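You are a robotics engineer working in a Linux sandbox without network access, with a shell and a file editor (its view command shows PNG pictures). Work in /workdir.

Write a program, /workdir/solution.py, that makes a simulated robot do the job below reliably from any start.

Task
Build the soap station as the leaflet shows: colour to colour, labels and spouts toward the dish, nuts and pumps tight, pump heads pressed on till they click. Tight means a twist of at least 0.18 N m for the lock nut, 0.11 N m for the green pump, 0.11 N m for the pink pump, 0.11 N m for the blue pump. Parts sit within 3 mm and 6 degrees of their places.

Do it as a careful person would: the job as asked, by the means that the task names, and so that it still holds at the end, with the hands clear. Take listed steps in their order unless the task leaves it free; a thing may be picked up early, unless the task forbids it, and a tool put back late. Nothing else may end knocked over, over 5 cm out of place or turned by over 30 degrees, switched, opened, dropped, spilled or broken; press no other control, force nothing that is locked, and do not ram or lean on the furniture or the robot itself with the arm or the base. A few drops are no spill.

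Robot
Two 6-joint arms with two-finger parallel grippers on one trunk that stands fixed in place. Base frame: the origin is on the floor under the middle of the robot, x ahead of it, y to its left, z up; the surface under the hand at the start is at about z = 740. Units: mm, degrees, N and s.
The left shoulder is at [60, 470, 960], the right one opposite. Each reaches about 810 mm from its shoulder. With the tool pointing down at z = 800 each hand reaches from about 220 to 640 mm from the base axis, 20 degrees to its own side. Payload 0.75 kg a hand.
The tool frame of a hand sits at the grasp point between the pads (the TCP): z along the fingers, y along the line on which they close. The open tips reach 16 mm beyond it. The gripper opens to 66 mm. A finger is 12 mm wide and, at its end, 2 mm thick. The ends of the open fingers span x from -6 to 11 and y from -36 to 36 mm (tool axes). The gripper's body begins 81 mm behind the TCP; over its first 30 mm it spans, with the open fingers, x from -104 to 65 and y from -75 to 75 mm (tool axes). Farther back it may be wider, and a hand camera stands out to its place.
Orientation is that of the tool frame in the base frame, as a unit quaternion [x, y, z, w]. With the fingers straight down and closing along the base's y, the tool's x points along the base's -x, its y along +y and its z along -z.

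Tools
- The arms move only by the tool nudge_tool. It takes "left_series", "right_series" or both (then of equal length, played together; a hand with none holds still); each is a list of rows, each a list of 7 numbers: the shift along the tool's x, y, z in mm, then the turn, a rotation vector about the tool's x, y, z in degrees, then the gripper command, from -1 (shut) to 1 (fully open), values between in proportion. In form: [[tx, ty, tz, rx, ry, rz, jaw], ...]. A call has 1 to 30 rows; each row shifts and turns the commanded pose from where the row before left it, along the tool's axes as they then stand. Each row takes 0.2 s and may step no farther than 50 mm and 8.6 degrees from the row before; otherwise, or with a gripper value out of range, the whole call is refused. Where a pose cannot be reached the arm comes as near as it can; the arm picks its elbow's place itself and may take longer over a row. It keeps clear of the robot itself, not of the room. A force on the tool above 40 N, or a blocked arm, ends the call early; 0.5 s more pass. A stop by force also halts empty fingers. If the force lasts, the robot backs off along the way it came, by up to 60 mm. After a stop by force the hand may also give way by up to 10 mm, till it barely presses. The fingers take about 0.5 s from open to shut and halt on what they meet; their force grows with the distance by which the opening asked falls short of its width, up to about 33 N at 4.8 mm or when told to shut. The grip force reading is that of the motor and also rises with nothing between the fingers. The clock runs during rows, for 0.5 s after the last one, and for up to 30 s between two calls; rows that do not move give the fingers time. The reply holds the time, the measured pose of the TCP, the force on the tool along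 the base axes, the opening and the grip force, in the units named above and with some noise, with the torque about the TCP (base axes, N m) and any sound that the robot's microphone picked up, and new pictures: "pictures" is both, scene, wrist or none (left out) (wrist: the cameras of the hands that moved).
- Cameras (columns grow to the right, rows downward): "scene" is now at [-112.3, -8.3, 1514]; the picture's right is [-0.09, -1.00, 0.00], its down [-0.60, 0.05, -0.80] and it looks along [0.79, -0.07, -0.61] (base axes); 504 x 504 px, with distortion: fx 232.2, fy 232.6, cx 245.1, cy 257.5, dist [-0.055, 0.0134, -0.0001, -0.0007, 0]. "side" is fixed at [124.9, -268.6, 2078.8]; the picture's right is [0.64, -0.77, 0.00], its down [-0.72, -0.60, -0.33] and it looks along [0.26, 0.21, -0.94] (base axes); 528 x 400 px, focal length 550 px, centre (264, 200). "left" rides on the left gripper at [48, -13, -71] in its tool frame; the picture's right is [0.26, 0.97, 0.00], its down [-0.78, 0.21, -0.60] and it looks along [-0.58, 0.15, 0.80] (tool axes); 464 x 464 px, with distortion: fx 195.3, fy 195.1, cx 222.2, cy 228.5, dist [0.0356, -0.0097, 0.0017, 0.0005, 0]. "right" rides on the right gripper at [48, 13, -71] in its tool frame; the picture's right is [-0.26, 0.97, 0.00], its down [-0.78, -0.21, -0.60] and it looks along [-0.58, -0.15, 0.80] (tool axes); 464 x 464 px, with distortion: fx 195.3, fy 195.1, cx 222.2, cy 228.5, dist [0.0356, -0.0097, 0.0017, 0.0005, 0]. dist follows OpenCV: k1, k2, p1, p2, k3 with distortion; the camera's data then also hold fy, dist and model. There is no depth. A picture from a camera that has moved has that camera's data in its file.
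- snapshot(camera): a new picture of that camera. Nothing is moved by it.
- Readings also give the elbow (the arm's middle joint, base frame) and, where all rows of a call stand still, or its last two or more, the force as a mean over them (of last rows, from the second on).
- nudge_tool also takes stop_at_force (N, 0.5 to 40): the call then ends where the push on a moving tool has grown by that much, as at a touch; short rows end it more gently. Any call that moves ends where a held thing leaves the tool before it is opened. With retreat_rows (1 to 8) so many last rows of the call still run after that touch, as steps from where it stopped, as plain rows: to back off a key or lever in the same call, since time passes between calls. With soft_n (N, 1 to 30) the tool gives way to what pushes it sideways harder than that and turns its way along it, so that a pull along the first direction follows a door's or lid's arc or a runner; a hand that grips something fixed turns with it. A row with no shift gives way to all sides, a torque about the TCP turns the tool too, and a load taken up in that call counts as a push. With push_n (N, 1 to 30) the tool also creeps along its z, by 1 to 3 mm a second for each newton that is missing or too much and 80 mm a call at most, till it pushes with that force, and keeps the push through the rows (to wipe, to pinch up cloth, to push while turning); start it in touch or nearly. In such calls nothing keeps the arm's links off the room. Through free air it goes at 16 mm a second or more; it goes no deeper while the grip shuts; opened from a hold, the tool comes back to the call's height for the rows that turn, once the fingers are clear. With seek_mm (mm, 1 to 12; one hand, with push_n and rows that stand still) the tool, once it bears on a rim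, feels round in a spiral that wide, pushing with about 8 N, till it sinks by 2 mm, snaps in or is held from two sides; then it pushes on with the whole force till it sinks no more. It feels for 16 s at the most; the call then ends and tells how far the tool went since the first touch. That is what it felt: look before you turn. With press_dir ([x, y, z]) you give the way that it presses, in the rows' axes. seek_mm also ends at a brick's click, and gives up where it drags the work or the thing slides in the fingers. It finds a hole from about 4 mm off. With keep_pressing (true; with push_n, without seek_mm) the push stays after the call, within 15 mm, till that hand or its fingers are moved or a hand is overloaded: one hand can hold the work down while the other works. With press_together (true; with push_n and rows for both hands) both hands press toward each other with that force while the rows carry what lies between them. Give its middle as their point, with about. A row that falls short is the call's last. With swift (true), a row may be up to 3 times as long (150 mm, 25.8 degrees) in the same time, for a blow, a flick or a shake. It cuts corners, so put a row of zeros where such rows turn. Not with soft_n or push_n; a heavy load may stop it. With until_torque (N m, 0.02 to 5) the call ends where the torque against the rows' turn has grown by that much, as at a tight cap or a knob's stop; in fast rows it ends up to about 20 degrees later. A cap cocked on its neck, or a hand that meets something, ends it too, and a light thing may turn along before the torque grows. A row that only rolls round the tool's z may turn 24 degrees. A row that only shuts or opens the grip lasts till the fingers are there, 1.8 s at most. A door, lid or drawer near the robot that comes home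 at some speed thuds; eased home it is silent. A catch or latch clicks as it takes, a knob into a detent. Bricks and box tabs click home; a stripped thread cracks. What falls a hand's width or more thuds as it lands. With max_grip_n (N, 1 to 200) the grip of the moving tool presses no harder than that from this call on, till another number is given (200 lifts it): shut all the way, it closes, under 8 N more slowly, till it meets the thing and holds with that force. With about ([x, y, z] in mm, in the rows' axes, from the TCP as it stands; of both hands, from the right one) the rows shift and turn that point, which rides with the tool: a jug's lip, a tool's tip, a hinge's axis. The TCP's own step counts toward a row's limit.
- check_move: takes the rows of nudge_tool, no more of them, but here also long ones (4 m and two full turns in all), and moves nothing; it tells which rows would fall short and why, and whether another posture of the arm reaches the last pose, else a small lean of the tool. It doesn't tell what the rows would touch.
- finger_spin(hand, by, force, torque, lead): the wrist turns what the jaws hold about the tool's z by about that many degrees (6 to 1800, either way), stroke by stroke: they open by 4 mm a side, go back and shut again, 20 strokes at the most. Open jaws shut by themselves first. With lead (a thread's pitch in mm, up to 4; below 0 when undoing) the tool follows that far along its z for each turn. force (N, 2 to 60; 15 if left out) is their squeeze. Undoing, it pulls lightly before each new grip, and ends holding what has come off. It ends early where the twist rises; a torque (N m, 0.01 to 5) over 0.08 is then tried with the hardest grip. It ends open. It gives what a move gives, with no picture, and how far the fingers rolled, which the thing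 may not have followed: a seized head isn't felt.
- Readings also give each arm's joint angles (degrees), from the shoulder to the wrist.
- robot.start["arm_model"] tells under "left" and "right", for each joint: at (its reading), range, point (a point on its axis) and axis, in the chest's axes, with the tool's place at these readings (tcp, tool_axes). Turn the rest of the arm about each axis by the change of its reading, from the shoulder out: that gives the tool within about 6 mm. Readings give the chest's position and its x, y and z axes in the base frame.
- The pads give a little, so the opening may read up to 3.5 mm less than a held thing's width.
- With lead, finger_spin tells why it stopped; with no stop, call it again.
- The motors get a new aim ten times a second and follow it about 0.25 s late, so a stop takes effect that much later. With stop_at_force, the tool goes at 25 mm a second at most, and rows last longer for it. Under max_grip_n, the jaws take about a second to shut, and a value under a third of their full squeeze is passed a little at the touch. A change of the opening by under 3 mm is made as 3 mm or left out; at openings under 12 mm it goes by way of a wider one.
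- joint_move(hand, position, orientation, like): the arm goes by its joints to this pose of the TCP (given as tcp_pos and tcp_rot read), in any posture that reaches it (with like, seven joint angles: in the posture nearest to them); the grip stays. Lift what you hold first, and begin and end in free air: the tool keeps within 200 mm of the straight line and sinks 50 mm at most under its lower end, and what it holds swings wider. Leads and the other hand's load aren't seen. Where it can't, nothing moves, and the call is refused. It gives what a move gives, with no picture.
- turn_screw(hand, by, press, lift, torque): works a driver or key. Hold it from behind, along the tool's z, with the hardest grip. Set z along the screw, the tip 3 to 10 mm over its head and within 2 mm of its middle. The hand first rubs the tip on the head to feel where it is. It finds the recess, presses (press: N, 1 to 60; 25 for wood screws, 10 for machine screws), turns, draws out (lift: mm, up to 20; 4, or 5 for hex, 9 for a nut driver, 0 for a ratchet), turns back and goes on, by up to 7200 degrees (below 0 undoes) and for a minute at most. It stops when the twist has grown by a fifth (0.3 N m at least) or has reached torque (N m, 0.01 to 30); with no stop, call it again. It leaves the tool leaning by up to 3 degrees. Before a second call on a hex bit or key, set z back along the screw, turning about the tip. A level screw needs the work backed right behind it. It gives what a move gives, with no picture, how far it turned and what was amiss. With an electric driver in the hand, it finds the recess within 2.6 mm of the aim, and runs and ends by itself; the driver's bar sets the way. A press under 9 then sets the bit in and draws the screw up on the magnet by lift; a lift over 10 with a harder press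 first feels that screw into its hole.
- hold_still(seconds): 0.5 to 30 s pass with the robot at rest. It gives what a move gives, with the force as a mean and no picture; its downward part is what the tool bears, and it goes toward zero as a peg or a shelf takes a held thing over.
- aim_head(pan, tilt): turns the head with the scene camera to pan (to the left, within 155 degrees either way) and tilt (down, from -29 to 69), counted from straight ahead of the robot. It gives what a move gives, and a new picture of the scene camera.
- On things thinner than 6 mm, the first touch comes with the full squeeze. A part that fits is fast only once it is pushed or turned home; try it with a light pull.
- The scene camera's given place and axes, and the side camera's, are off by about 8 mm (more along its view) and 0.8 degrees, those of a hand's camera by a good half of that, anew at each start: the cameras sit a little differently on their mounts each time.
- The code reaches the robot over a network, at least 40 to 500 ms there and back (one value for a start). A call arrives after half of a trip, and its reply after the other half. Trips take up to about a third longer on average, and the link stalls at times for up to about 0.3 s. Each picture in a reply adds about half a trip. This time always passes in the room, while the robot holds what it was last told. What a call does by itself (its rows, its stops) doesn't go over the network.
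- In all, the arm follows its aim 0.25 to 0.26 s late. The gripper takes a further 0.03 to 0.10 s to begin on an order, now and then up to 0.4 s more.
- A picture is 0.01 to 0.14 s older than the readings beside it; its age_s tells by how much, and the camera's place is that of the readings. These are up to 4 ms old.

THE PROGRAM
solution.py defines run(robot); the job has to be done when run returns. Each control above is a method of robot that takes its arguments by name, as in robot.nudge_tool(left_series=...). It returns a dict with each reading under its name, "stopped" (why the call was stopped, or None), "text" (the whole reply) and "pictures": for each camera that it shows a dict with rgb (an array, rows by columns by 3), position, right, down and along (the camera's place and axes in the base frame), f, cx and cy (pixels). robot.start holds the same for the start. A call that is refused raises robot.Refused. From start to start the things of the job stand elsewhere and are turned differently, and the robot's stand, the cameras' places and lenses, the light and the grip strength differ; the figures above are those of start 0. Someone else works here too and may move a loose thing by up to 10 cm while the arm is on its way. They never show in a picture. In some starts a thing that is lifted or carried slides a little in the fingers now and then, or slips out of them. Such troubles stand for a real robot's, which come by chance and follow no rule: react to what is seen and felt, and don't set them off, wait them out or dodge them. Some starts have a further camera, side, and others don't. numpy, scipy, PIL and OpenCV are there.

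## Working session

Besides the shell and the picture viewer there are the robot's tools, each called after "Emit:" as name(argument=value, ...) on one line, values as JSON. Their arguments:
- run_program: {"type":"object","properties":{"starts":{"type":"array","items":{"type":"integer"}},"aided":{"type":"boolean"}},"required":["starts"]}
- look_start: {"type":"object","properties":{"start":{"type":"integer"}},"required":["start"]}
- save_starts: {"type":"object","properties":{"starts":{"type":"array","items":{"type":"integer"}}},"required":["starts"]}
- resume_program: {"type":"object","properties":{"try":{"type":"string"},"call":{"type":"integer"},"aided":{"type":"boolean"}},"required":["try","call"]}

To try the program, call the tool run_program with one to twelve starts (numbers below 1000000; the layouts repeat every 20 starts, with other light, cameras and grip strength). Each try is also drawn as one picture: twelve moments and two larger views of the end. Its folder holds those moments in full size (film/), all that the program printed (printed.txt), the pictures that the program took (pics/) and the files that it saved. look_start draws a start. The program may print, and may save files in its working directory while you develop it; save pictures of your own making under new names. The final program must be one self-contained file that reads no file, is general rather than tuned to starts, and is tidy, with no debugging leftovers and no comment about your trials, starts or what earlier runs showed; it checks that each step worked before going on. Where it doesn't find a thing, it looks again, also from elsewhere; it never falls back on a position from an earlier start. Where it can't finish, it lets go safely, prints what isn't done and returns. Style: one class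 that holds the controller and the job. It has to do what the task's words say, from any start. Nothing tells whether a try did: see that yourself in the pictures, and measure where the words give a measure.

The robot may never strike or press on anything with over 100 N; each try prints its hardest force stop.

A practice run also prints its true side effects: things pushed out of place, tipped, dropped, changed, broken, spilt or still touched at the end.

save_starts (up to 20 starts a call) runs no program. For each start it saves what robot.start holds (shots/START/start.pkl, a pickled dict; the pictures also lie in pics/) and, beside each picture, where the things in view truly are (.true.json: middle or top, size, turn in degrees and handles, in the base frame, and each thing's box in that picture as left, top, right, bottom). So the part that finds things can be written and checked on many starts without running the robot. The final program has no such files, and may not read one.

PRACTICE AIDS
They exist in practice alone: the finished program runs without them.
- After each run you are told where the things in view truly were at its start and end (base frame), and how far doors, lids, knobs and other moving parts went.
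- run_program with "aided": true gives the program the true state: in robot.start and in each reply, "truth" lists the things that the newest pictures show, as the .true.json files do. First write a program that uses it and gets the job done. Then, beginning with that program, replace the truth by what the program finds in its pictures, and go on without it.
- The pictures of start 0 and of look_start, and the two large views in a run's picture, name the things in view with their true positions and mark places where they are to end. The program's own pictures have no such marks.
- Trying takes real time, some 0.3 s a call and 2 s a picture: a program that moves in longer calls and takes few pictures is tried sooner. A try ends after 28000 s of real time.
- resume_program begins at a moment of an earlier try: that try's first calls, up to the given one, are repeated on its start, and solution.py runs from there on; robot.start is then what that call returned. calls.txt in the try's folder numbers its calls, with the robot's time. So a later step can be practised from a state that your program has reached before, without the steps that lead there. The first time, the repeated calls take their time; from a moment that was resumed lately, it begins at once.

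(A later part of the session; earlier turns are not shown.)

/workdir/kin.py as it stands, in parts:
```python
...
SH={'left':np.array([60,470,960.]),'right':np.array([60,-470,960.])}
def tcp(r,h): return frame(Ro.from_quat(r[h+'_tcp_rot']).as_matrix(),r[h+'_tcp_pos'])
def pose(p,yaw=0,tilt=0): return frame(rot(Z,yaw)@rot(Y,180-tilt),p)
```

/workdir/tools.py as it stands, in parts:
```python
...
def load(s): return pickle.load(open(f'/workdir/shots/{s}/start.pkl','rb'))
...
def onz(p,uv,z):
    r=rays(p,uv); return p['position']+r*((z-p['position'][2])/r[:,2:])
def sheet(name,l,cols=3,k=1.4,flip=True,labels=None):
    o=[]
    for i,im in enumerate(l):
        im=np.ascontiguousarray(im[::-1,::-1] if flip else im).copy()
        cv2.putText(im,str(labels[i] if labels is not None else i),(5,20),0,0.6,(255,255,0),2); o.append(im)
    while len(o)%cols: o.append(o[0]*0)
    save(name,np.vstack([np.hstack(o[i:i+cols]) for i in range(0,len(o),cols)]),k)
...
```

View /workdir/v/a.png

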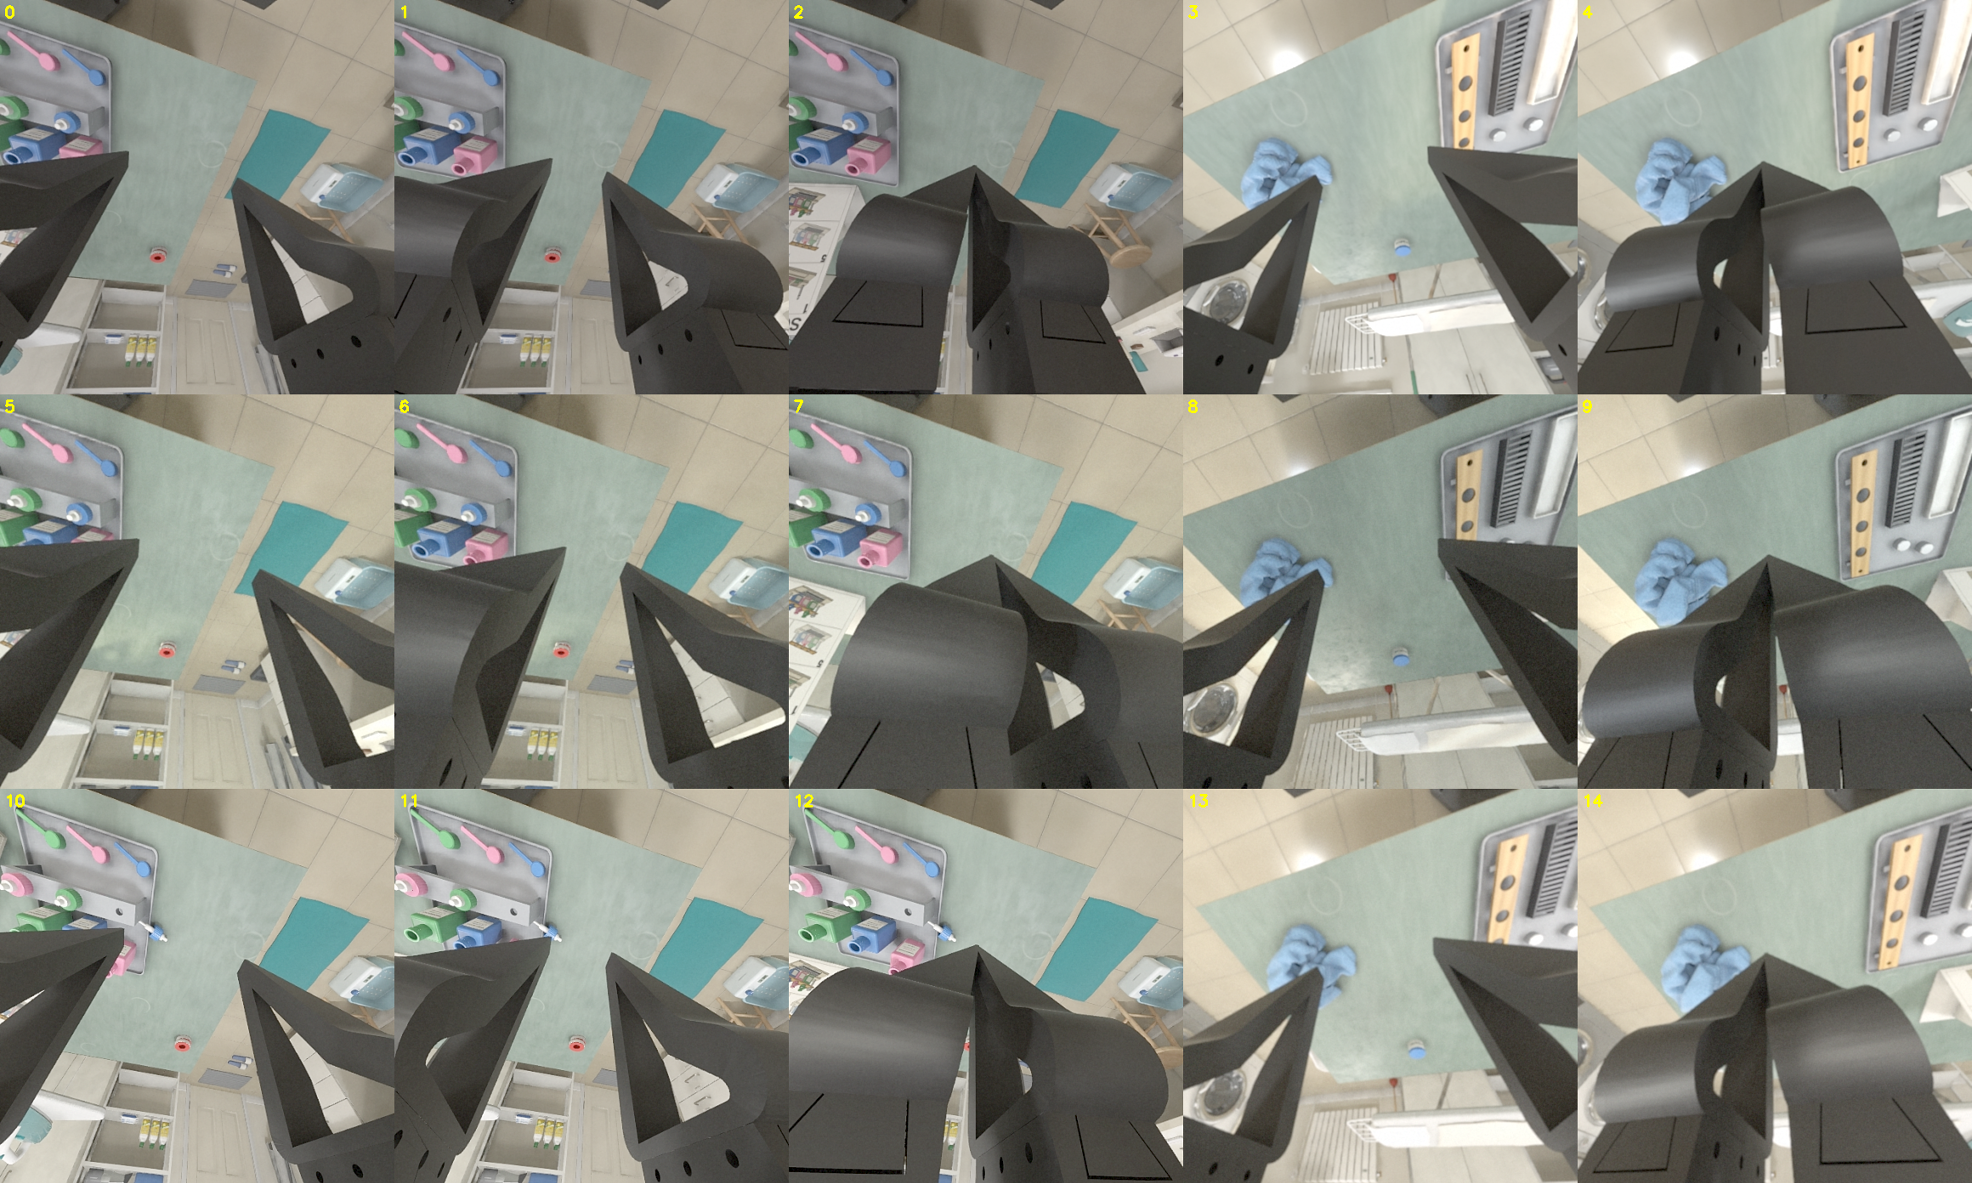

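```bash
cd /workdir; mkdir -p src; cat > src/a_geom.py <<'E'
import itertools
from types import SimpleNamespace as Record

import cv2
import numpy as np
from scipy.optimize import least_squares
from scipy.spatial.transform import Rotation

# ---------------------------------------------------------------- geometry (mm, degrees)

X, Y, Z = np.eye(3)
RAD = np.pi / 180
inv = np.linalg.inv
norm = np.linalg.norm


def unit(v):
    v = np.asarray(v, float)
    return v / (norm(v, axis=-1, keepdims=True) + 1e-12)


def wrap(angle, period=360):
    return (angle + period / 2) % period - period / 2


def frame(rotation=np.eye(3), position=(0, 0, 0)):
    pose = np.eye(4)
    pose[:3, :3], pose[:3, 3] = rotation, position
    return pose


def shift(x=0, y=0, z=0):
    return frame(position=(x, y, z))


def turn(axis, angle=1):
    return frame(cv2.Rodrigues(np.asarray(axis, float) * (angle * RAD))[0])


def twist(v):
    """The small motion [shift, rotation vector] as a pose."""
    return shift(*v[:3]) @ turn(v[3:])


def untwist(pose):
    return np.r_[pose[:3, 3], Rotation.from_matrix(pose[:3, :3]).as_rotvec(degrees=True)]


def upright(x, y, z, yaw=0):
    return shift(x, y, z) @ turn(Z, yaw)


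def yaw_of(pose):
    return np.arctan2(pose[1, 0] - pose[0, 1], pose[0, 0] + pose[1, 1]) / RAD


def bearing(v):
    return np.arctan2(v[1], v[0]) / RAD


def heading(angle):
    return np.array([np.cos(angle * RAD), np.sin(angle * RAD), 0])


def angle_between(a, b):
    return np.arccos(np.clip(unit(a) @ unit(b), -1, 1)) / RAD


def place(pose, points):
    return np.asarray(points, float) @ pose[:3, :3].T + pose[:3, 3]


def adjoint(pose):
    """Carries a small motion from a frame's own axes to those that the frame is given in."""
    a = np.zeros((6, 6))
    a[:3, :3] = a[3:, 3:] = pose[:3, :3]
    a[:3, 3:] = np.cross(pose[:3, 3], pose[:3, :3].T).T * RAD
    return a


def spread(sigmas, pose=np.eye(4)):
    """Covariance of small motions with these deviations along and about the axes of pose."""
    a = adjoint(pose) * np.asarray(sigmas, float)
    return a @ a.T


# ---------------------------------------------------------------- the arms' kinematics

UPPER_ARM, FOREARM, HAND = 305.9, 300.0, 199.75


def links(shoulder, q):
    """The frames after each of the six joints, and that of the tool."""
    steps = (turn(Z, q[0]), turn(Y, q[1]), shift(z=UPPER_ARM) @ turn(Y, q[2]),
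             shift(z=FOREARM) @ turn(Z, q[3]), turn(Y, q[4]), turn(Z, q[5]), shift(z=HAND))
    return list(itertools.accumulate(steps, np.matmul, initial=shift(*shoulder)))[1:]


def forward(shoulder, q):
    return links(shoulder, q)[-1]


def inverse(shoulder, tool):
    """Joint angles for a tool pose; out of reach, the elbow comes out straight."""
    w = tool[:3, 3] - tool[:3, 2] * HAND - shoulder
    bend = np.arccos(np.clip((w @ w - UPPER_ARM ** 2 - FOREARM ** 2) / (2 * UPPER_ARM * FOREARM), -1, 1))
    lean = (np.arctan2(np.hypot(w[0], w[1]), w[2])
            - np.arctan2(FOREARM * np.sin(bend), UPPER_ARM + FOREARM * np.cos(bend)))
    m = (turn(Z, bearing(w)) @ turn(Y, (lean + bend) / RAD)).T[:3, :3] @ tool[:3, :3]
    return np.array([np.arctan2(w[1], w[0]), lean, bend, np.arctan2(m[1, 2], m[0, 2]),
                     np.arccos(np.clip(m[2, 2], -1, 1)), np.arctan2(m[2, 1], -m[2, 0])]) / RAD

E
cat > src/b_vision.py <<'E'

# ---------------------------------------------------------------- outlines of things
# An outline is a table of samples along a thing's edges. Each has a point, the edge's direction,
# the normals of the two faces that meet there, the radius of the rounding between them, and the
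# colour contrast that is expected across it: against the background, and between the two faces.

NONE = (0, 0, 0, 0)
BRIGHT = (1 / 75, 1 / 75, 1 / 75, 0)
FAINT = (1 / 40, 1 / 40, 1 / 40, 0)
DARK = (-1 / 50, -1 / 50, -1 / 50, 0)
EITHER = (1 / 50, 1 / 50, 1 / 50, 1)
WOOD = (1 / 25, 0, -1 / 25, 0)
HUE = {'green': (-1 / 22, 1 / 15, -1 / 47, 0), 'pink': (1 / 22, -1 / 22, 0, 0), 'blue': (-1 / 22, 0, 1 / 22, 0)}


def edge(a, b, face, other, outer, crease=NONE, radius=0.0, step=3.0):
    a, b = np.array(a, float), np.array(b, float)
    count = max(1, round(norm(b - a) / step))
    points = a + np.outer((np.arange(count) + 0.5) / count, b - a)
    return np.c_[points, np.tile(np.r_[unit(b - a), face, other, radius, outer, crease], (count, 1))]


def ring(centre, radius, face, outer, crease=NONE, hole=False, rounding=0.0, step=2.5):
    """The rim of a disc or of a hole in a face that looks up (face 1) or down (face -1)."""
    count = max(12, round(2 * np.pi * radius / step))
    rows = []
    for angle in np.arange(count) * 360 / count:
        out = heading(angle)
        wall = -out if hole else out
        rows.append(np.r_[centre + out * radius - rounding * (wall + face * Z), np.cross(Z, out),
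                          face * Z, wall, rounding, outer, crease])
    return np.array(rows)


def rectangle(x, y, z, face, outer, crease=NONE, hole=False, radius=0.0, corner=1.5, step=3.0):
    """The rim of a rectangular face or of a hole in a face; x and y are its extents."""
    s, rows = -1 if hole else 1, []
    for side, i in ((-1, 0), (1, 1)):
        level, across, along = z - face * radius, y[i] - side * s * radius, x[i] - side * s * radius
        rows.append(edge((x[0] + corner, across, level), (x[1] - corner, across, level),
                         face * Z, side * s * Y, outer, crease, radius, step))
        rows.append(edge((along, y[0] + corner, level), (along, y[1] - corner, level),
                         face * Z, side * s * X, outer, crease, radius, step))
    return np.vstack(rows)


def corners(x, y, z, outer, radius=0.0, step=3.0):
    """The four upright edges of a box."""
    return np.vstack([edge((x[i] - a * radius, y[j] - b * radius, z[0]), (x[i] - a * radius, y[j] - b * radius, z[1]),
                           a * X, b * Y, outer, NONE, radius, step)
                      for (i, a), (j, b) in itertools.product(((0, -1), (1, 1)), repeat=2)])


def barrel(x, y, z, radius, outer, step=2.5):
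    """The sides of an upright cylinder."""
    return corners((x - radius, x + radius), (y - radius, y + radius), z, outer, radius, step)


def box(x, y, z):
    return Record(low=np.array([x[0], y[0], z[0]], float), high=np.array([x[1], y[1], z[1]], float), round=False)


def cylinder(x, y, z, radius):
    return Record(low=np.array([x - radius, y - radius, z[0]], float),
                  high=np.array([x + radius, y + radius, z[1]], float), round=True)


def shape(edges, solids):
    return Record(edges=np.vstack(edges), solids=solids)


def hidden(solids, points, eye, grow=-0.4):
    """Which of the points lie behind one of the solids, seen from the eye."""
    ray, result = eye - points + 1e-9, np.zeros(len(points), bool)
    for solid in solids:
        low, high = solid.low - grow, solid.high + grow
        a, b = (low - points) / ray, (high - points) / ray
        enter, leave = np.minimum(a, b).max(1), np.maximum(a, b).min(1)
        if solid.round:
            p, d = points[:, :2] - (low + high)[:2] / 2, ray[:, :2]
            dd, pd = (d * d).sum(1), (p * d).sum(1)
            root = pd * pd - dd * ((p * p).sum(1) - ((high - low)[0] / 2) ** 2)
            half = np.sqrt(np.maximum(root, 0))
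            enter, leave = np.maximum(enter, (-pd - half) / dd), np.minimum(leave, (-pd + half) / dd)
        result |= (leave > np.maximum(enter, 0)) & (enter < 1)
    return result


def visible_edges(model, eye):
    """Point, direction, inward direction and contrast of the samples that show from the eye."""
    e = model.edges
    centre, along, face, other, radius = e[:, :3], e[:, 3:6], e[:, 6:9], e[:, 9:12], e[:, 12:13]
    sight = unit(eye - centre)
    first, second = (face * sight).sum(1) > 0, (other * sight).sum(1) > 0
    outer = first != second
    out = unit(np.cross(along, sight))
    out *= np.sign((out * (face + other)).sum(1, keepdims=True))
    points = centre + radius * np.where(outer[:, None], out, unit(face + other))
    inward = np.where(outer[:, None], -out, -other)
    cue = np.where(outer[:, None], e[:, 13:17], e[:, 17:21])
    keep = (first | second) & cue.any(1)
    keep[keep] = ~hidden(model.solids, points[keep], eye)
    return points[keep], along[keep], inward[keep], cue[keep]


# ---------------------------------------------------------------- pictures

def make_view(picture):
    fy = picture.get('fy', picture['f'])
    axes = Rotation.from_matrix(np.array([picture['right'], picture['down'], picture['along']]).T).as_matrix()
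    rgb = np.asarray(picture['rgb'], np.float32)
    return Record(rgb=rgb, blurred={}, pose=frame(axes, picture['position']), covered=np.zeros(rgb.shape[:2], np.float32),
                  matrix=np.array([[picture['f'], 0, picture['cx']], [0, fy, picture['cy']], [0, 0, 1]]),
                  dist=np.asarray(picture.get('dist', np.zeros(5)), float), things=[])


def pixels(view, points):
    """Where points, given in the camera's frame, show in the picture."""
    depth = np.maximum(points[..., 2], 1e-3)
    x, y = np.clip(points[..., 0] / depth, -1.6, 1.6), np.clip(points[..., 1] / depth, -1.6, 1.6)
    k1, k2, p1, p2, k3 = view.dist
    r2 = x * x + y * y
    gain = 1 + r2 * (k1 + r2 * (k2 + r2 * k3))
    u = x * gain + 2 * p1 * x * y + p2 * (r2 + 2 * x * x)
    v = y * gain + p1 * (r2 + 2 * y * y) + 2 * p2 * x * y
    return np.stack([u, v], -1) * view.matrix.diagonal()[:2] + view.matrix[:2, 2]


def rays(view, uv):
    flat = cv2.undistortPoints(np.asarray(uv, float).reshape(-1, 1, 2), view.matrix, view.dist).reshape(-1, 2)
    return np.c_[flat, np.ones(len(flat))]


def on_level(view, uv, z):
    """The points at height z that show at these pixels."""
    ray = rays(view, uv) @ view.pose[:3, :3].T
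    return view.pose[:3, 3] + ray * (z - view.pose[2, 3]) / np.minimum(ray[:, 2:], -1e-3)


def lookup(image, uv, outside=None):
    grid = np.asarray(uv, np.float32).reshape(len(uv), -1, 2)
    border = (dict(borderMode=cv2.BORDER_REPLICATE) if outside is None
              else dict(borderMode=cv2.BORDER_CONSTANT, borderValue=(outside,) * 4))
    return cv2.remap(image, grid, None, cv2.INTER_LINEAR, **border).reshape(uv.shape[:-1] + image.shape[2:])


def blurred(view, sigma):
    if sigma not in view.blurred:
        view.blurred[sigma] = cv2.GaussianBlur(view.rgb, (0, 0), sigma)
    return view.blurred[sigma]


def in_sight(view, points, behind=()):
    """Which points (camera frame) are in the picture and clear of the fingers and of other things."""
    uv = pixels(view, points)
    clear = (points[:, 2] > 10) & (lookup(view.covered, uv, 1) < 0.5)
    clear &= (uv > 3).all(1) & (uv < np.array(view.rgb.shape[1::-1]) - 4).all(1)
    for model, pose in behind:
        back = inv(pose)
        clear &= ~hidden(model.solids, place(back, points), back[:3, 3], 1.5)
    return clear


def project_edges(view, model, pose, behind):
    """A model's visible samples in the picture: pixel, inward normal, contrast, and motion per unit twist."""
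    points, along, inward, cue = visible_edges(model, inv(pose)[:3, 3])
    if len(points):
        keep = in_sight(view, place(pose, points), behind)
        points, along, inward, cue = points[keep], along[keep], inward[keep], cue[keep]
    if len(points) < 6:
        return None
    uv = pixels(view, place(pose, points))
    slope = np.stack([pixels(view, place(pose, points + 0.1 * axis)) - uv for axis in (X, Y, Z)], -1) / 0.1
    tangent = np.einsum('nij,nj->ni', slope, along)
    normal = unit(tangent[:, ::-1] * (1, -1))
    normal *= np.sign(np.einsum('ni,nij,nj->n', normal, slope, inward))[:, None]
    motion = np.concatenate([slope, np.cross(points[:, None], slope) * RAD], -1)
    return Record(uv=uv, normal=normal, cue=cue, motion=motion, points=points,
                  weight=np.minimum(norm(tangent, axis=1), 1.0))


def contrast(image, uv, normal, cue, gap):
    """The contrast across the edge at uv (samples by trials), in units of a plain edge."""
    step = normal[:, None] * gap
    value = np.einsum('nkc,nc->nk', lookup(image, uv + step) - lookup(image, uv - step), cue[:, :3])
    return np.where(cue[:, 3:] > 0, np.abs(value), value)


def search_pose(view, model, pose, cov, behind=()):
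    """Searches the poses that cov allows for the one whose outline best lies on the picture's edges."""
    rng = np.random.default_rng(0)
    start, root = pose, np.linalg.cholesky(cov + 1e-9 * np.eye(6))
    mean, factor = np.zeros(6), np.eye(6) * 1.2
    for _ in range(7):
        pose = start @ twist(root @ mean)
        seen = project_edges(view, model, pose, behind)
        if seen is None:
            break
        pick = slice(None, None, len(seen.uv) // 130 + 1)
        motion = seen.motion[pick] @ root
        reach = np.sqrt(((motion @ factor) ** 2).sum((1, 2)).mean())
        if reach < 0.8:
            break
        sigma = float(np.clip(round(reach / 5), 1, 4))
        trials = rng.standard_normal((900, 6)) @ factor.T
        trials[0] = 0
        uv = seen.uv[pick, None] + (motion @ trials.T).transpose(0, 2, 1)
        value = contrast(blurred(view, sigma), uv, seen.normal[pick], seen.cue[pick], 1.2 * sigma)
        value = value / (np.abs(value) + 1) * (1 - lookup(view.covered, uv, 1))
        score = np.average(value, 0, seen.weight[pick]) - 0.004 * ((mean + trials) ** 2).sum(1)
        best = trials[np.argsort(-score)[:25]]
        centre = best[:3].mean(0)
        factor = np.linalg.cholesky(0.6 * (best - centre).T @ (best - centre) / len(best) + 0.05 * factor @ factor.T)
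        mean = mean + centre
    return start @ twist(root @ mean)


def find_edges(view, seen, reach):
    """For each sample: how far inward the picture's edge lies (pixels), and how plain it is (0 to 1)."""
    offsets = np.arange(-reach - 0.5, reach + 0.75, 0.5)
    uv = seen.uv[:, None] + offsets[:, None] * seen.normal[:, None]
    side = seen.normal[:, None, ::-1] * (1, -1)
    value = sum(contrast(blurred(view, 0.6), uv + k * side, seen.normal, seen.cue, 1.0) for k in (-1, 0, 1)) / 3
    before, mid, after = value[:, :-2], value[:, 1:-1], value[:, 2:]
    peak = (mid >= before) & (mid > after) & (mid > 0.2) & (lookup(view.covered, uv[:, 1:-1], 1) < 0.5)
    plain = np.where(peak, mid / (np.abs(mid) + 1), 0)
    k = np.argmax(plain * np.exp(-0.5 * (offsets[1:-1] / reach) ** 2), 1)
    before, mid, after, plain = (a[np.arange(len(k)), k] for a in (before, mid, after, plain))
    return offsets[k + 1] + np.clip(0.25 * (after - before) / np.maximum(2 * mid - before - after, 1e-6), -1, 1), plain


def fit_pose(view, model, pose, cov, behind=(), search=True):
    """Fits a model to a picture, from a pose (camera frame) whose covariance is cov (model frame).

    The result tells the pose, its covariance, what the picture alone says of it (info), the share of
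    the outline that was found, and how far the pose lies from the one expected (in deviations).
    """
    expected, prior = pose, inv(cov + 1e-8 * np.eye(6))
    if search:
        pose = search_pose(view, model, pose, cov, behind)
    for reach in (4, 3, 2.5, 2):
        seen = project_edges(view, model, pose, behind)
        if seen is None:
            return Record(pose=expected, cov=cov, info=np.zeros((6, 6)), pull=np.zeros(6), share=0.0, count=0, off=0.0)
        offset, plain = find_edges(view, seen, reach)
        slope = np.einsum('ni,nij->nj', seen.normal, seen.motion)
        away, step = untwist(inv(expected) @ pose), np.zeros(6)
        for _ in range(4):
            miss = offset - slope @ step
            weight = 2 * seen.weight * plain / (1 + (miss / (0.3 * reach)) ** 2) ** 2
            info = (slope.T * weight) @ slope
            step = np.linalg.solve(info + prior, slope.T @ (weight * offset) - prior @ away)
        pose = pose @ twist(step)
    away = untwist(inv(expected) @ pose)
    found = np.minimum(2.5 * plain, 1) * (np.abs(miss) < 1.0)
    return Record(pose=pose, cov=inv(info + prior), info=info, pull=slope.T @ (weight * miss),
                  share=np.average(found, 0, seen.weight), count=(found * seen.weight).sum(),
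                  off=np.sqrt(away @ prior @ away))

E
cat > dev.py <<'E'
import glob
for _f in sorted(glob.glob('/workdir/src/[a-c]_*.py')): exec(compile(open(_f).read(),_f,'exec'))
import pickle, json, time
from tools import load, truth, save, sheet, zoom, pic
np.set_printoptions(precision=2,suppress=True,linewidth=200)
SH={'left':np.array([60,470,960.]),'right':np.array([60,-470,960.])}
def tcp(r,h): return frame(Rotation.from_quat(r[h+'_tcp_rot']).as_matrix(),r[h+'_tcp_pos'])
def draw(view,items,k=3,crop=True,behind=(),size=None):
    S=[project_edges(view,m,p,behind) for m,p in items]; S=[s for s in S if s is not None]
    im=cv2.resize(view.rgb.clip(0,255).astype('uint8'),None,fx=k,fy=k,interpolation=cv2.INTER_CUBIC)
    for s in S:
        o,pl=find_edges(view,s,2)
        for (u,v),a,b in zip(s.uv,o,pl):
            cv2.circle(im,(int((u+.5)*k),int((v+.5)*k)),1,(0,255,255) if b>.2 and abs(a)<1 else (255,0,0),-1)
    if crop and S:
        uv=np.vstack([s.uv for s in S]); c=(uv.min(0)+uv.max(0))/2; r=(uv.max(0)-uv.min(0)).max()/2+12
        im=cv2.getRectSubPix(im,(int(2*r*k),int(2*r*k)),tuple(float(x) for x in (c*k).round()))
    if size: im=cv2.resize(im,(size,size),interpolation=cv2.INTER_AREA if im.shape[0]>size else cv2.INTER_CUBIC)
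    return im
def darkmask(view):
    m=(blurred(view,1).max(2)<62).astype('uint8'); m=cv2.morphologyEx(m,cv2.MORPH_OPEN,np.ones((7,7)))
    view.covered=cv2.dilate(m,np.ones((9,9))).astype('float32')
def stand_model(h1=16,h2=30,yb=5,pitch=57,ps=22.6,py=35,rl=75.8,r0=-56.8,r1=-10.9,px=106,zs=95,rp=6,rt=4,zt=119):
    e=[rectangle((-120,120),(yb,65),h2,1,BRIGHT,BRIGHT),
       edge((-119,-65,h1),(119,-65,h1),Z,-Y,BRIGHT,BRIGHT)]
    for s in (-1,1):
        e+=[edge((s*120,-64,h1),(s*120,yb-1,h1),Z,s*X,BRIGHT,BRIGHT),barrel(s*px,py,(34,zs-2),rp,EITHER),barrel(s*px,py,(zs+4,zt-3),rt,EITHER)]
    e+=[rectangle((x-ps,x+ps),(py-ps,py+ps),h2,1,BRIGHT,BRIGHT,hole=True) for x in (-pitch,0,pitch)]
    e+=[rectangle((-rl,rl),(r0,r1),h1,1,FAINT,FAINT,hole=True)]
    return shape(e,[box((-120,120),(-65,65),(0,h1)),box((-120,120),(yb,65),(0,h2))]+[cylinder(s*px,py,(0,zs),rp) for s in (-1,1)]+[cylinder(s*px,py,(0,zt),rt) for s in (-1,1)])
E
cat > a3.py <<'E'
from dev import *
M=stand_model(); out={}
for s in (9,34,41):
    L=pickle.load(open(f'runs/006_start{s}/log.pkl','rb'))
    t=[t for t in L[0]['truth'] if 'station stand' in t['name']][0]; S=upright(*t['centre'][:2],740,t['yaw'])
    ims=[]; out[s]=[]
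    for i,r in enumerate(L):
        if 'cmd' not in r: continue
        h=r['hand']; v=make_view(r['pictures'][h]); darkmask(v)
        T=inv(v.pose)@S; t0=time.time()
        f=fit_pose(v,M,T,spread([5,5,4,2.5,2.5,2.5],inv(T)))
        f=fit_pose(v,M,f.pose,spread([4,4,4,1,1,1],inv(T)))
        C=S@inv(f.pose); d=np.r_[C[:3,3]-v.pose[:3,3],untwist(C@inv(v.pose))[3:]]
        if s==9: print(s,i,h,'%.2f %3d'%(f.share,f.count),d,inverse(SH[h],tcp(r,h)).round(0),'%.2f'%(time.time()-t0))
        ims.append(draw(v,[(M,f.pose)],size=450)); out[s].append(dict(h=h,r={k:x for k,x in r.items() if k!='pictures'},cam=v.pose,fit=f,S=S,i=i))
    sheet(f'f{s}',ims[::7],4,1,False)
pickle.dump(out,open('fits.pkl','wb'))
E
python3 a3.py
```

```text
9 5 left 0.90 329 [-4.62 -1.89  0.19  1.08 -0.31  1.44] [-51.  39.  52. -11.  83. -57.] 0.11
9 6 left 0.92 256 [-4.29 -1.53  0.67  0.92 -0.56  1.36] [-53.  25.  71.  -4.  80. -49.] 0.07
9 7 left 0.99 361 [ 0.27 -1.52  2.31  0.65 -1.38  1.5 ] [-43.  49.  46.   1.  80.  98.] 0.08
9 8 left 0.91 279 [-3.76  0.13 -0.36  1.19 -0.44  1.33] [-53.  36.  57. -16.  81. -30.] 0.08
9 9 left 0.90 302 [-3.94  0.32 -0.39  0.89 -0.32  1.18] [-51.  11.  91.  -8.  57. -12.] 0.10
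9 10 left 0.89 267 [-4.14 -1.56  1.29  0.39 -1.22  1.58] [-65.  39.  53.   9.  91. -38.] 0.08
9 11 left 0.91 338 [-4.61 -3.1   0.77  0.42 -0.28  1.71] [-57.  47.  35.  -1.  88. -87.] 0.08
9 12 left 0.93 269 [-5.05 -1.75  0.44  1.2  -0.54  1.17] [-50.  37.  65.  -9.  81. -47.] 0.08
9 13 left 0.92 380 [-6.24 -4.16  0.23 -0.01 -0.26  1.13] [ -56.   46.   52.    6.   61. -103.] 0.09
9 14 left 0.87 315 [-3.72 -3.48  3.26 -0.44 -1.6   1.08] [-77.  32.  81.  31.  74. -21.] 0.08
9 15 left 0.99 358 [-1.99 -2.52  3.62  0.41 -2.05  1.67] [-46.  61.  25.  13.  96. 104.] 0.09
9 16 left 0.95 298 [-1.39  1.44  1.09  0.86 -0.9   1.9 ] [-48.  44.  37.   3.  99.  13.] 0.08
9 17 left 0.90 416 [-5.76 -5.78  1.22 -0.18 -0.52  1.01] [ -57.   40.   66.    4.   61. -131.] 0.09
9 18 left 0.92 307 [-0.24 -1.08  3.45  0.21 -1.82  1.44] [-62.  39.  51.  17. 101.  35.] 0.08
9 19 left 0.85 357 [-4.98 -1.77  0.71  0.09 -1.32  1.66] [-69.  50.  41.  17.  87. -40.] 0.11
9 20 left 0.98 456 [-0.86 -5.11  2.57  0.21 -1.35  1.49] [-46.  54.  39.   7.  80. 145.] 0.09
9 21 left 0.98 386 [-3.72  2.63 -2.1   1.66 -0.42  1.07] [-30.  44.  61. -26.  73.  45.] 0.08
9 22 left 0.97 422 [-1.02  1.04 -0.    0.8  -0.91  1.09] [-46.  32.  77. -10.  59.  48.] 0.08
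9 23 left 0.98 281 [ 0.03 -0.96 -0.3   1.01 -0.41  1.21] [-24.  32.  72. -22.  70. 138.] 0.07
9 24 left 0.96 352 [-1.83  0.72  1.54  1.17 -1.12  1.63] [-47.  55.  30.   1. 105.  14.] 0.07
9 25 left 0.91 311 [-2.55 -1.2   1.84  0.88 -1.44  1.49] [-60.  39.  52.   3. 102. -15.] 0.07
9 26 left 0.97 471 [ 0.47  0.74  1.87  0.82 -1.02  1.58] [-51.  51.  40.  -1.  88.  41.] 0.07
9 27 left 0.88 340 [-5.84 -2.45  0.53  0.32 -0.94  1.22] [-62.  34.  74.  15.  64. -51.] 0.07
9 28 left 0.99 318 [-0.81  1.63 -0.23  0.94 -1.13  1.38] [-38.  27.  74.  -5.  75.  57.] 0.07
9 29 left 0.99 355 [-1.04 -0.12  1.96  0.81 -1.52  1.64] [-41.  54.  36.   2.  88.  81.] 0.06
9 30 left 0.90 349 [-2.76  0.02  0.42  1.   -0.97  1.23] [-56.  37.  66.  -6.  74.  -5.] 0.07
9 35 right 0.91 363 [-1.36  4.79  7.54  3.88  0.79 -3.73] [56. 51. 34.  8. 84. 93.] 0.06
9 36 right 0.86 274 [-6.05  6.63  5.27  4.25  0.84 -3.25] [68. 61. 24. -1. 92. 70.] 0.06
9 37 right 0.84 268 [-6.1   3.42  8.22  4.82  1.72 -1.95] [ 76.  50.  38. -21.  79. 151.] 0.06
9 38 right 0.84 284 [-6.8   5.22  0.35  4.14  0.39 -4.09] [ 53.  17.  94.   6.  58. -28.] 0.06
9 39 right 0.87 280 [-1.46  6.27  6.43  3.55  0.72 -4.09] [55. 34. 56. 12. 82. 71.] 0.06
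9 40 right 0.80 240 [-8.37  5.82  1.43  4.92  1.1  -1.81] [ 81.  56.  31. -21. 102.  45.] 0.06
9 41 right 0.89 279 [-2.98  3.1   8.21  4.23  1.25 -3.07] [ 64.  44.  39.  -2.  79. 140.] 0.06
9 42 right 0.98 548 [-0.67  0.57  5.93  3.71 -0.06 -4.03] [ 44.  59.  28.  12.  85. 122.] 0.07
9 43 right 0.92 311 [-5.37  3.67 -2.13  4.27 -0.48 -3.3 ] [ 39.  31.  66.  -3.  71. -77.] 0.06
9 44 right 0.93 354 [-5.83  3.69 -4.56  4.21 -0.84 -2.59] [ 47.  48.  42. -13.  94. -61.] 0.06
9 45 right 0.84 315 [-6.41  6.52  5.14  4.8   0.73 -3.14] [65. 39. 62. -9. 71. 70.] 0.07
9 46 right 0.90 356 [-6.15  6.1   1.96  4.32  0.5  -3.09] [58. 49. 30. -1. 97. 17.] 0.06
9 47 right 0.92 296 [-4.64  5.18 -1.77  3.28 -0.62 -3.87] [ 32.  49.  32.  12.  98. -38.] 0.06
9 48 right 0.91 353 [-6.02  4.48 -3.19  4.07 -0.53 -3.07] [ 45.  47.  37.  -3.  94. -52.] 0.06
9 49 right 0.83 288 [-5.43  6.44  6.54  4.51  1.13 -3.76] [66. 34. 74. -1. 58. 66.] 0.06
9 50 right 0.81 254 [-7.48  6.61  5.81  4.99  1.49 -3.06] [ 68.  27.  81. -11.  57.  62.] 0.06
9 51 right 0.88 268 [-5.12  4.93 -1.9   3.34 -0.38 -3.8 ] [ 44.  31.  62.   7.  93. -41.] 0.06
9 52 right 0.93 353 [-4.15  2.75 -0.9   2.97 -0.18 -4.31] [ 33.  39.  59.  16.  80. -83.] 0.06
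9 53 right 0.88 279 [-3.65  6.48  5.36  3.46  0.63 -4.35] [54. 57. 35. 16. 81. 48.] 0.07
9 54 right 0.83 248 [-4.09  5.58 -0.16  4.16 -0.27 -3.84] [ 40.  20.  82.   5.  66. -20.] 0.06
9 55 right 0.84 347 [-8.18  4.88  7.09  5.06  1.6  -1.68] [ 77.  48.  51. -29.  75. 136.] 0.08
9 56 right 0.90 321 [-3.85  5.13  8.45  4.37  1.22 -3.41] [63. 46. 43.  1. 76. 90.] 0.06
9 57 right 0.94 313 [-4.52  3.01 -2.73  3.03 -0.72 -3.71] [ 34.  49.  36.   8. 100. -81.] 0.06
9 58 right 0.85 317 [-6.31  5.61 -1.01  4.37 -0.15 -3.61] [ 50.  28.  77.  -2.  70. -15.] 0.06
9 59 right 0.90 336 [-2.91  3.91  8.12  4.01  0.93 -3.63] [ 62.  57.  30.   5.  83. 112.] 0.07
9 60 right 0.87 207 [-4.06  6.4  -0.94  3.52 -0.81 -3.94] [ 37.  29.  70.   6.  79. -23.] 0.06
```

View /workdir/v/f9.png

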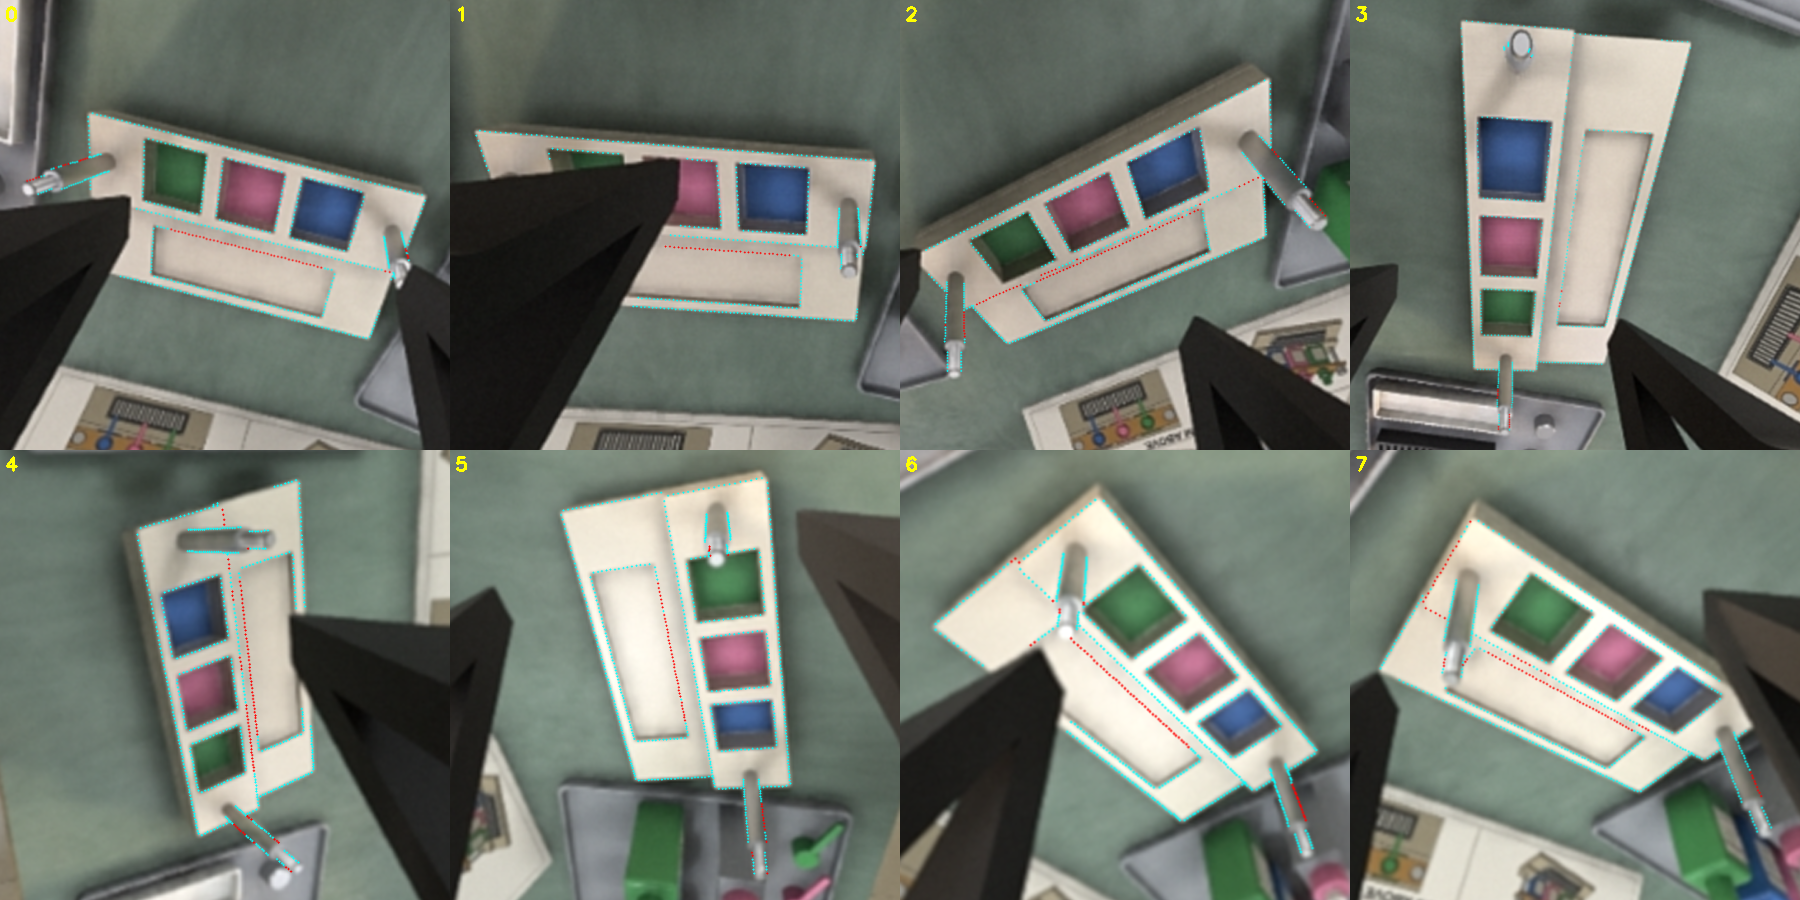

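```bash
cd /workdir; cat >> dev.py <<'E'
from scipy.spatial import cKDTree
import inspect
def refine_dims(fn,names,obs,rounds=3,fixed={},bias=True):
    """obs: list of [view,pose,cov,behind]; poses are refitted (prior: the given pose), dims updated"""
    g={k:p.default for k,p in inspect.signature(fn).parameters.items()}; g.update(fixed)
    for it in range(rounds):
        M=fn(**g); Ms=[fn(**{**g,k:g[k]+.002}) for k in names]
        n=len(names)+1; H=np.eye(n)*.05; b=np.zeros(n); rms=[]
        if not bias: H[-1,-1]=1e9
        for v,T,cov,beh in obs:
            f=fit_pose(v,M,T,cov,beh,search=False); s=project_edges(v,M,f.pose,beh)
            if s is None: continue
            o,pl=find_edges(v,s,2.5); w=2*s.weight*pl/(1+(o/.9)**2)**2
            A=np.einsum('ni,nij->nj',s.normal,s.motion); B=[]
            for m in Ms:
                P=visible_edges(m,inv(f.pose)[:3,3])[0]; d,i=cKDTree(P).query(s.points)
                B.append(np.where(d<.02,np.einsum('nj,nj->n',A[:,:3],P[i]-s.points)/.002,0))
            B=np.array(B+[(s.cue[:,3]==0)*np.sign(s.cue[:,:3].sum(1).round(3))]).T
            Pi=inv(cov+1e-8*np.eye(6)); away=untwist(inv(T)@f.pose)
            Haa=inv((A.T*w)@A+Pi); Hab=(A.T*w)@B
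            H+=(B.T*w)@B-Hab.T@Haa@Hab; b+=B.T@(w*o)-Hab.T@Haa@(A.T@(w*o)-Pi@away); rms.append(np.sqrt((w*o*o).sum()/w.sum()))
        d=np.linalg.solve(H,b); sd=np.sqrt(np.diag(inv(H)))
        for k,x in zip(names,d): g[k]+=x
        print(' '.join('%s=%.2f(%.2f)'%(k,g[k],e) for k,e in zip(names,sd)),'bias %.2f'%d[-1],'rms %.2f'%np.mean(rms))
    return g
E
cat > a4.py <<'E'
from dev import *
F=pickle.load(open('fits.pkl','rb'))
for s in F:
  L=pickle.load(open(f'runs/006_start{s}/log.pkl','rb')); obs=[]
  for o in F[s]:
    v=make_view(L[o['i']]['pictures'][o['h']]); darkmask(v)
    if o['fit'].share>.75: obs.append([v,o['fit'].pose,spread([4,4,4,1,1,1]),()])
  print(s,len(obs))
  refine_dims(stand_model,'h2 yb pitch ps py rl r0 r1 px rp rt'.split(),obs,2)
E
python3 a4.py
```

```text
9 52
h2=29.84(0.10) yb=5.22(0.06) pitch=57.01(0.04) ps=22.73(0.05) py=34.93(0.04) rl=76.33(0.08) r0=-57.28(0.08) r1=-10.71(0.08) px=106.12(0.07) rp=5.88(0.03) rt=3.84(0.05) bias -0.11 rms 0.17
h2=29.78(0.10) yb=5.26(0.06) pitch=57.03(0.04) ps=22.75(0.05) py=34.94(0.04) rl=76.40(0.08) r0=-57.35(0.09) r1=-10.65(0.08) px=106.13(0.07) rp=5.85(0.03) rt=3.76(0.05) bias -0.12 rms 0.18
34 52
h2=29.83(0.09) yb=5.17(0.05) pitch=57.08(0.04) ps=22.78(0.05) py=34.91(0.03) rl=76.50(0.08) r0=-57.36(0.08) r1=-10.56(0.07) px=106.18(0.07) rp=5.95(0.03) rt=3.91(0.05) bias -0.14 rms 0.17
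h2=29.80(0.09) yb=5.20(0.06) pitch=57.10(0.04) ps=22.80(0.05) py=34.91(0.04) rl=76.59(0.08) r0=-57.43(0.09) r1=-10.43(0.07) px=106.20(0.07) rp=5.93(0.03) rt=3.85(0.05) bias -0.15 rms 0.19
41 52
h2=29.87(0.08) yb=5.23(0.05) pitch=57.15(0.04) ps=22.98(0.04) py=35.02(0.03) rl=76.64(0.07) r0=-57.40(0.07) r1=-10.39(0.05) px=106.29(0.06) rp=5.92(0.03) rt=3.86(0.05) bias -0.25 rms 0.22
h2=29.81(0.08) yb=5.23(0.05) pitch=57.17(0.04) ps=23.01(0.04) py=35.02(0.03) rl=76.75(0.07) r0=-57.50(0.07) r1=-10.32(0.05) px=106.34(0.06) rp=5.91(0.03) rt=3.75(0.05) bias -0.24 rms 0.27
```

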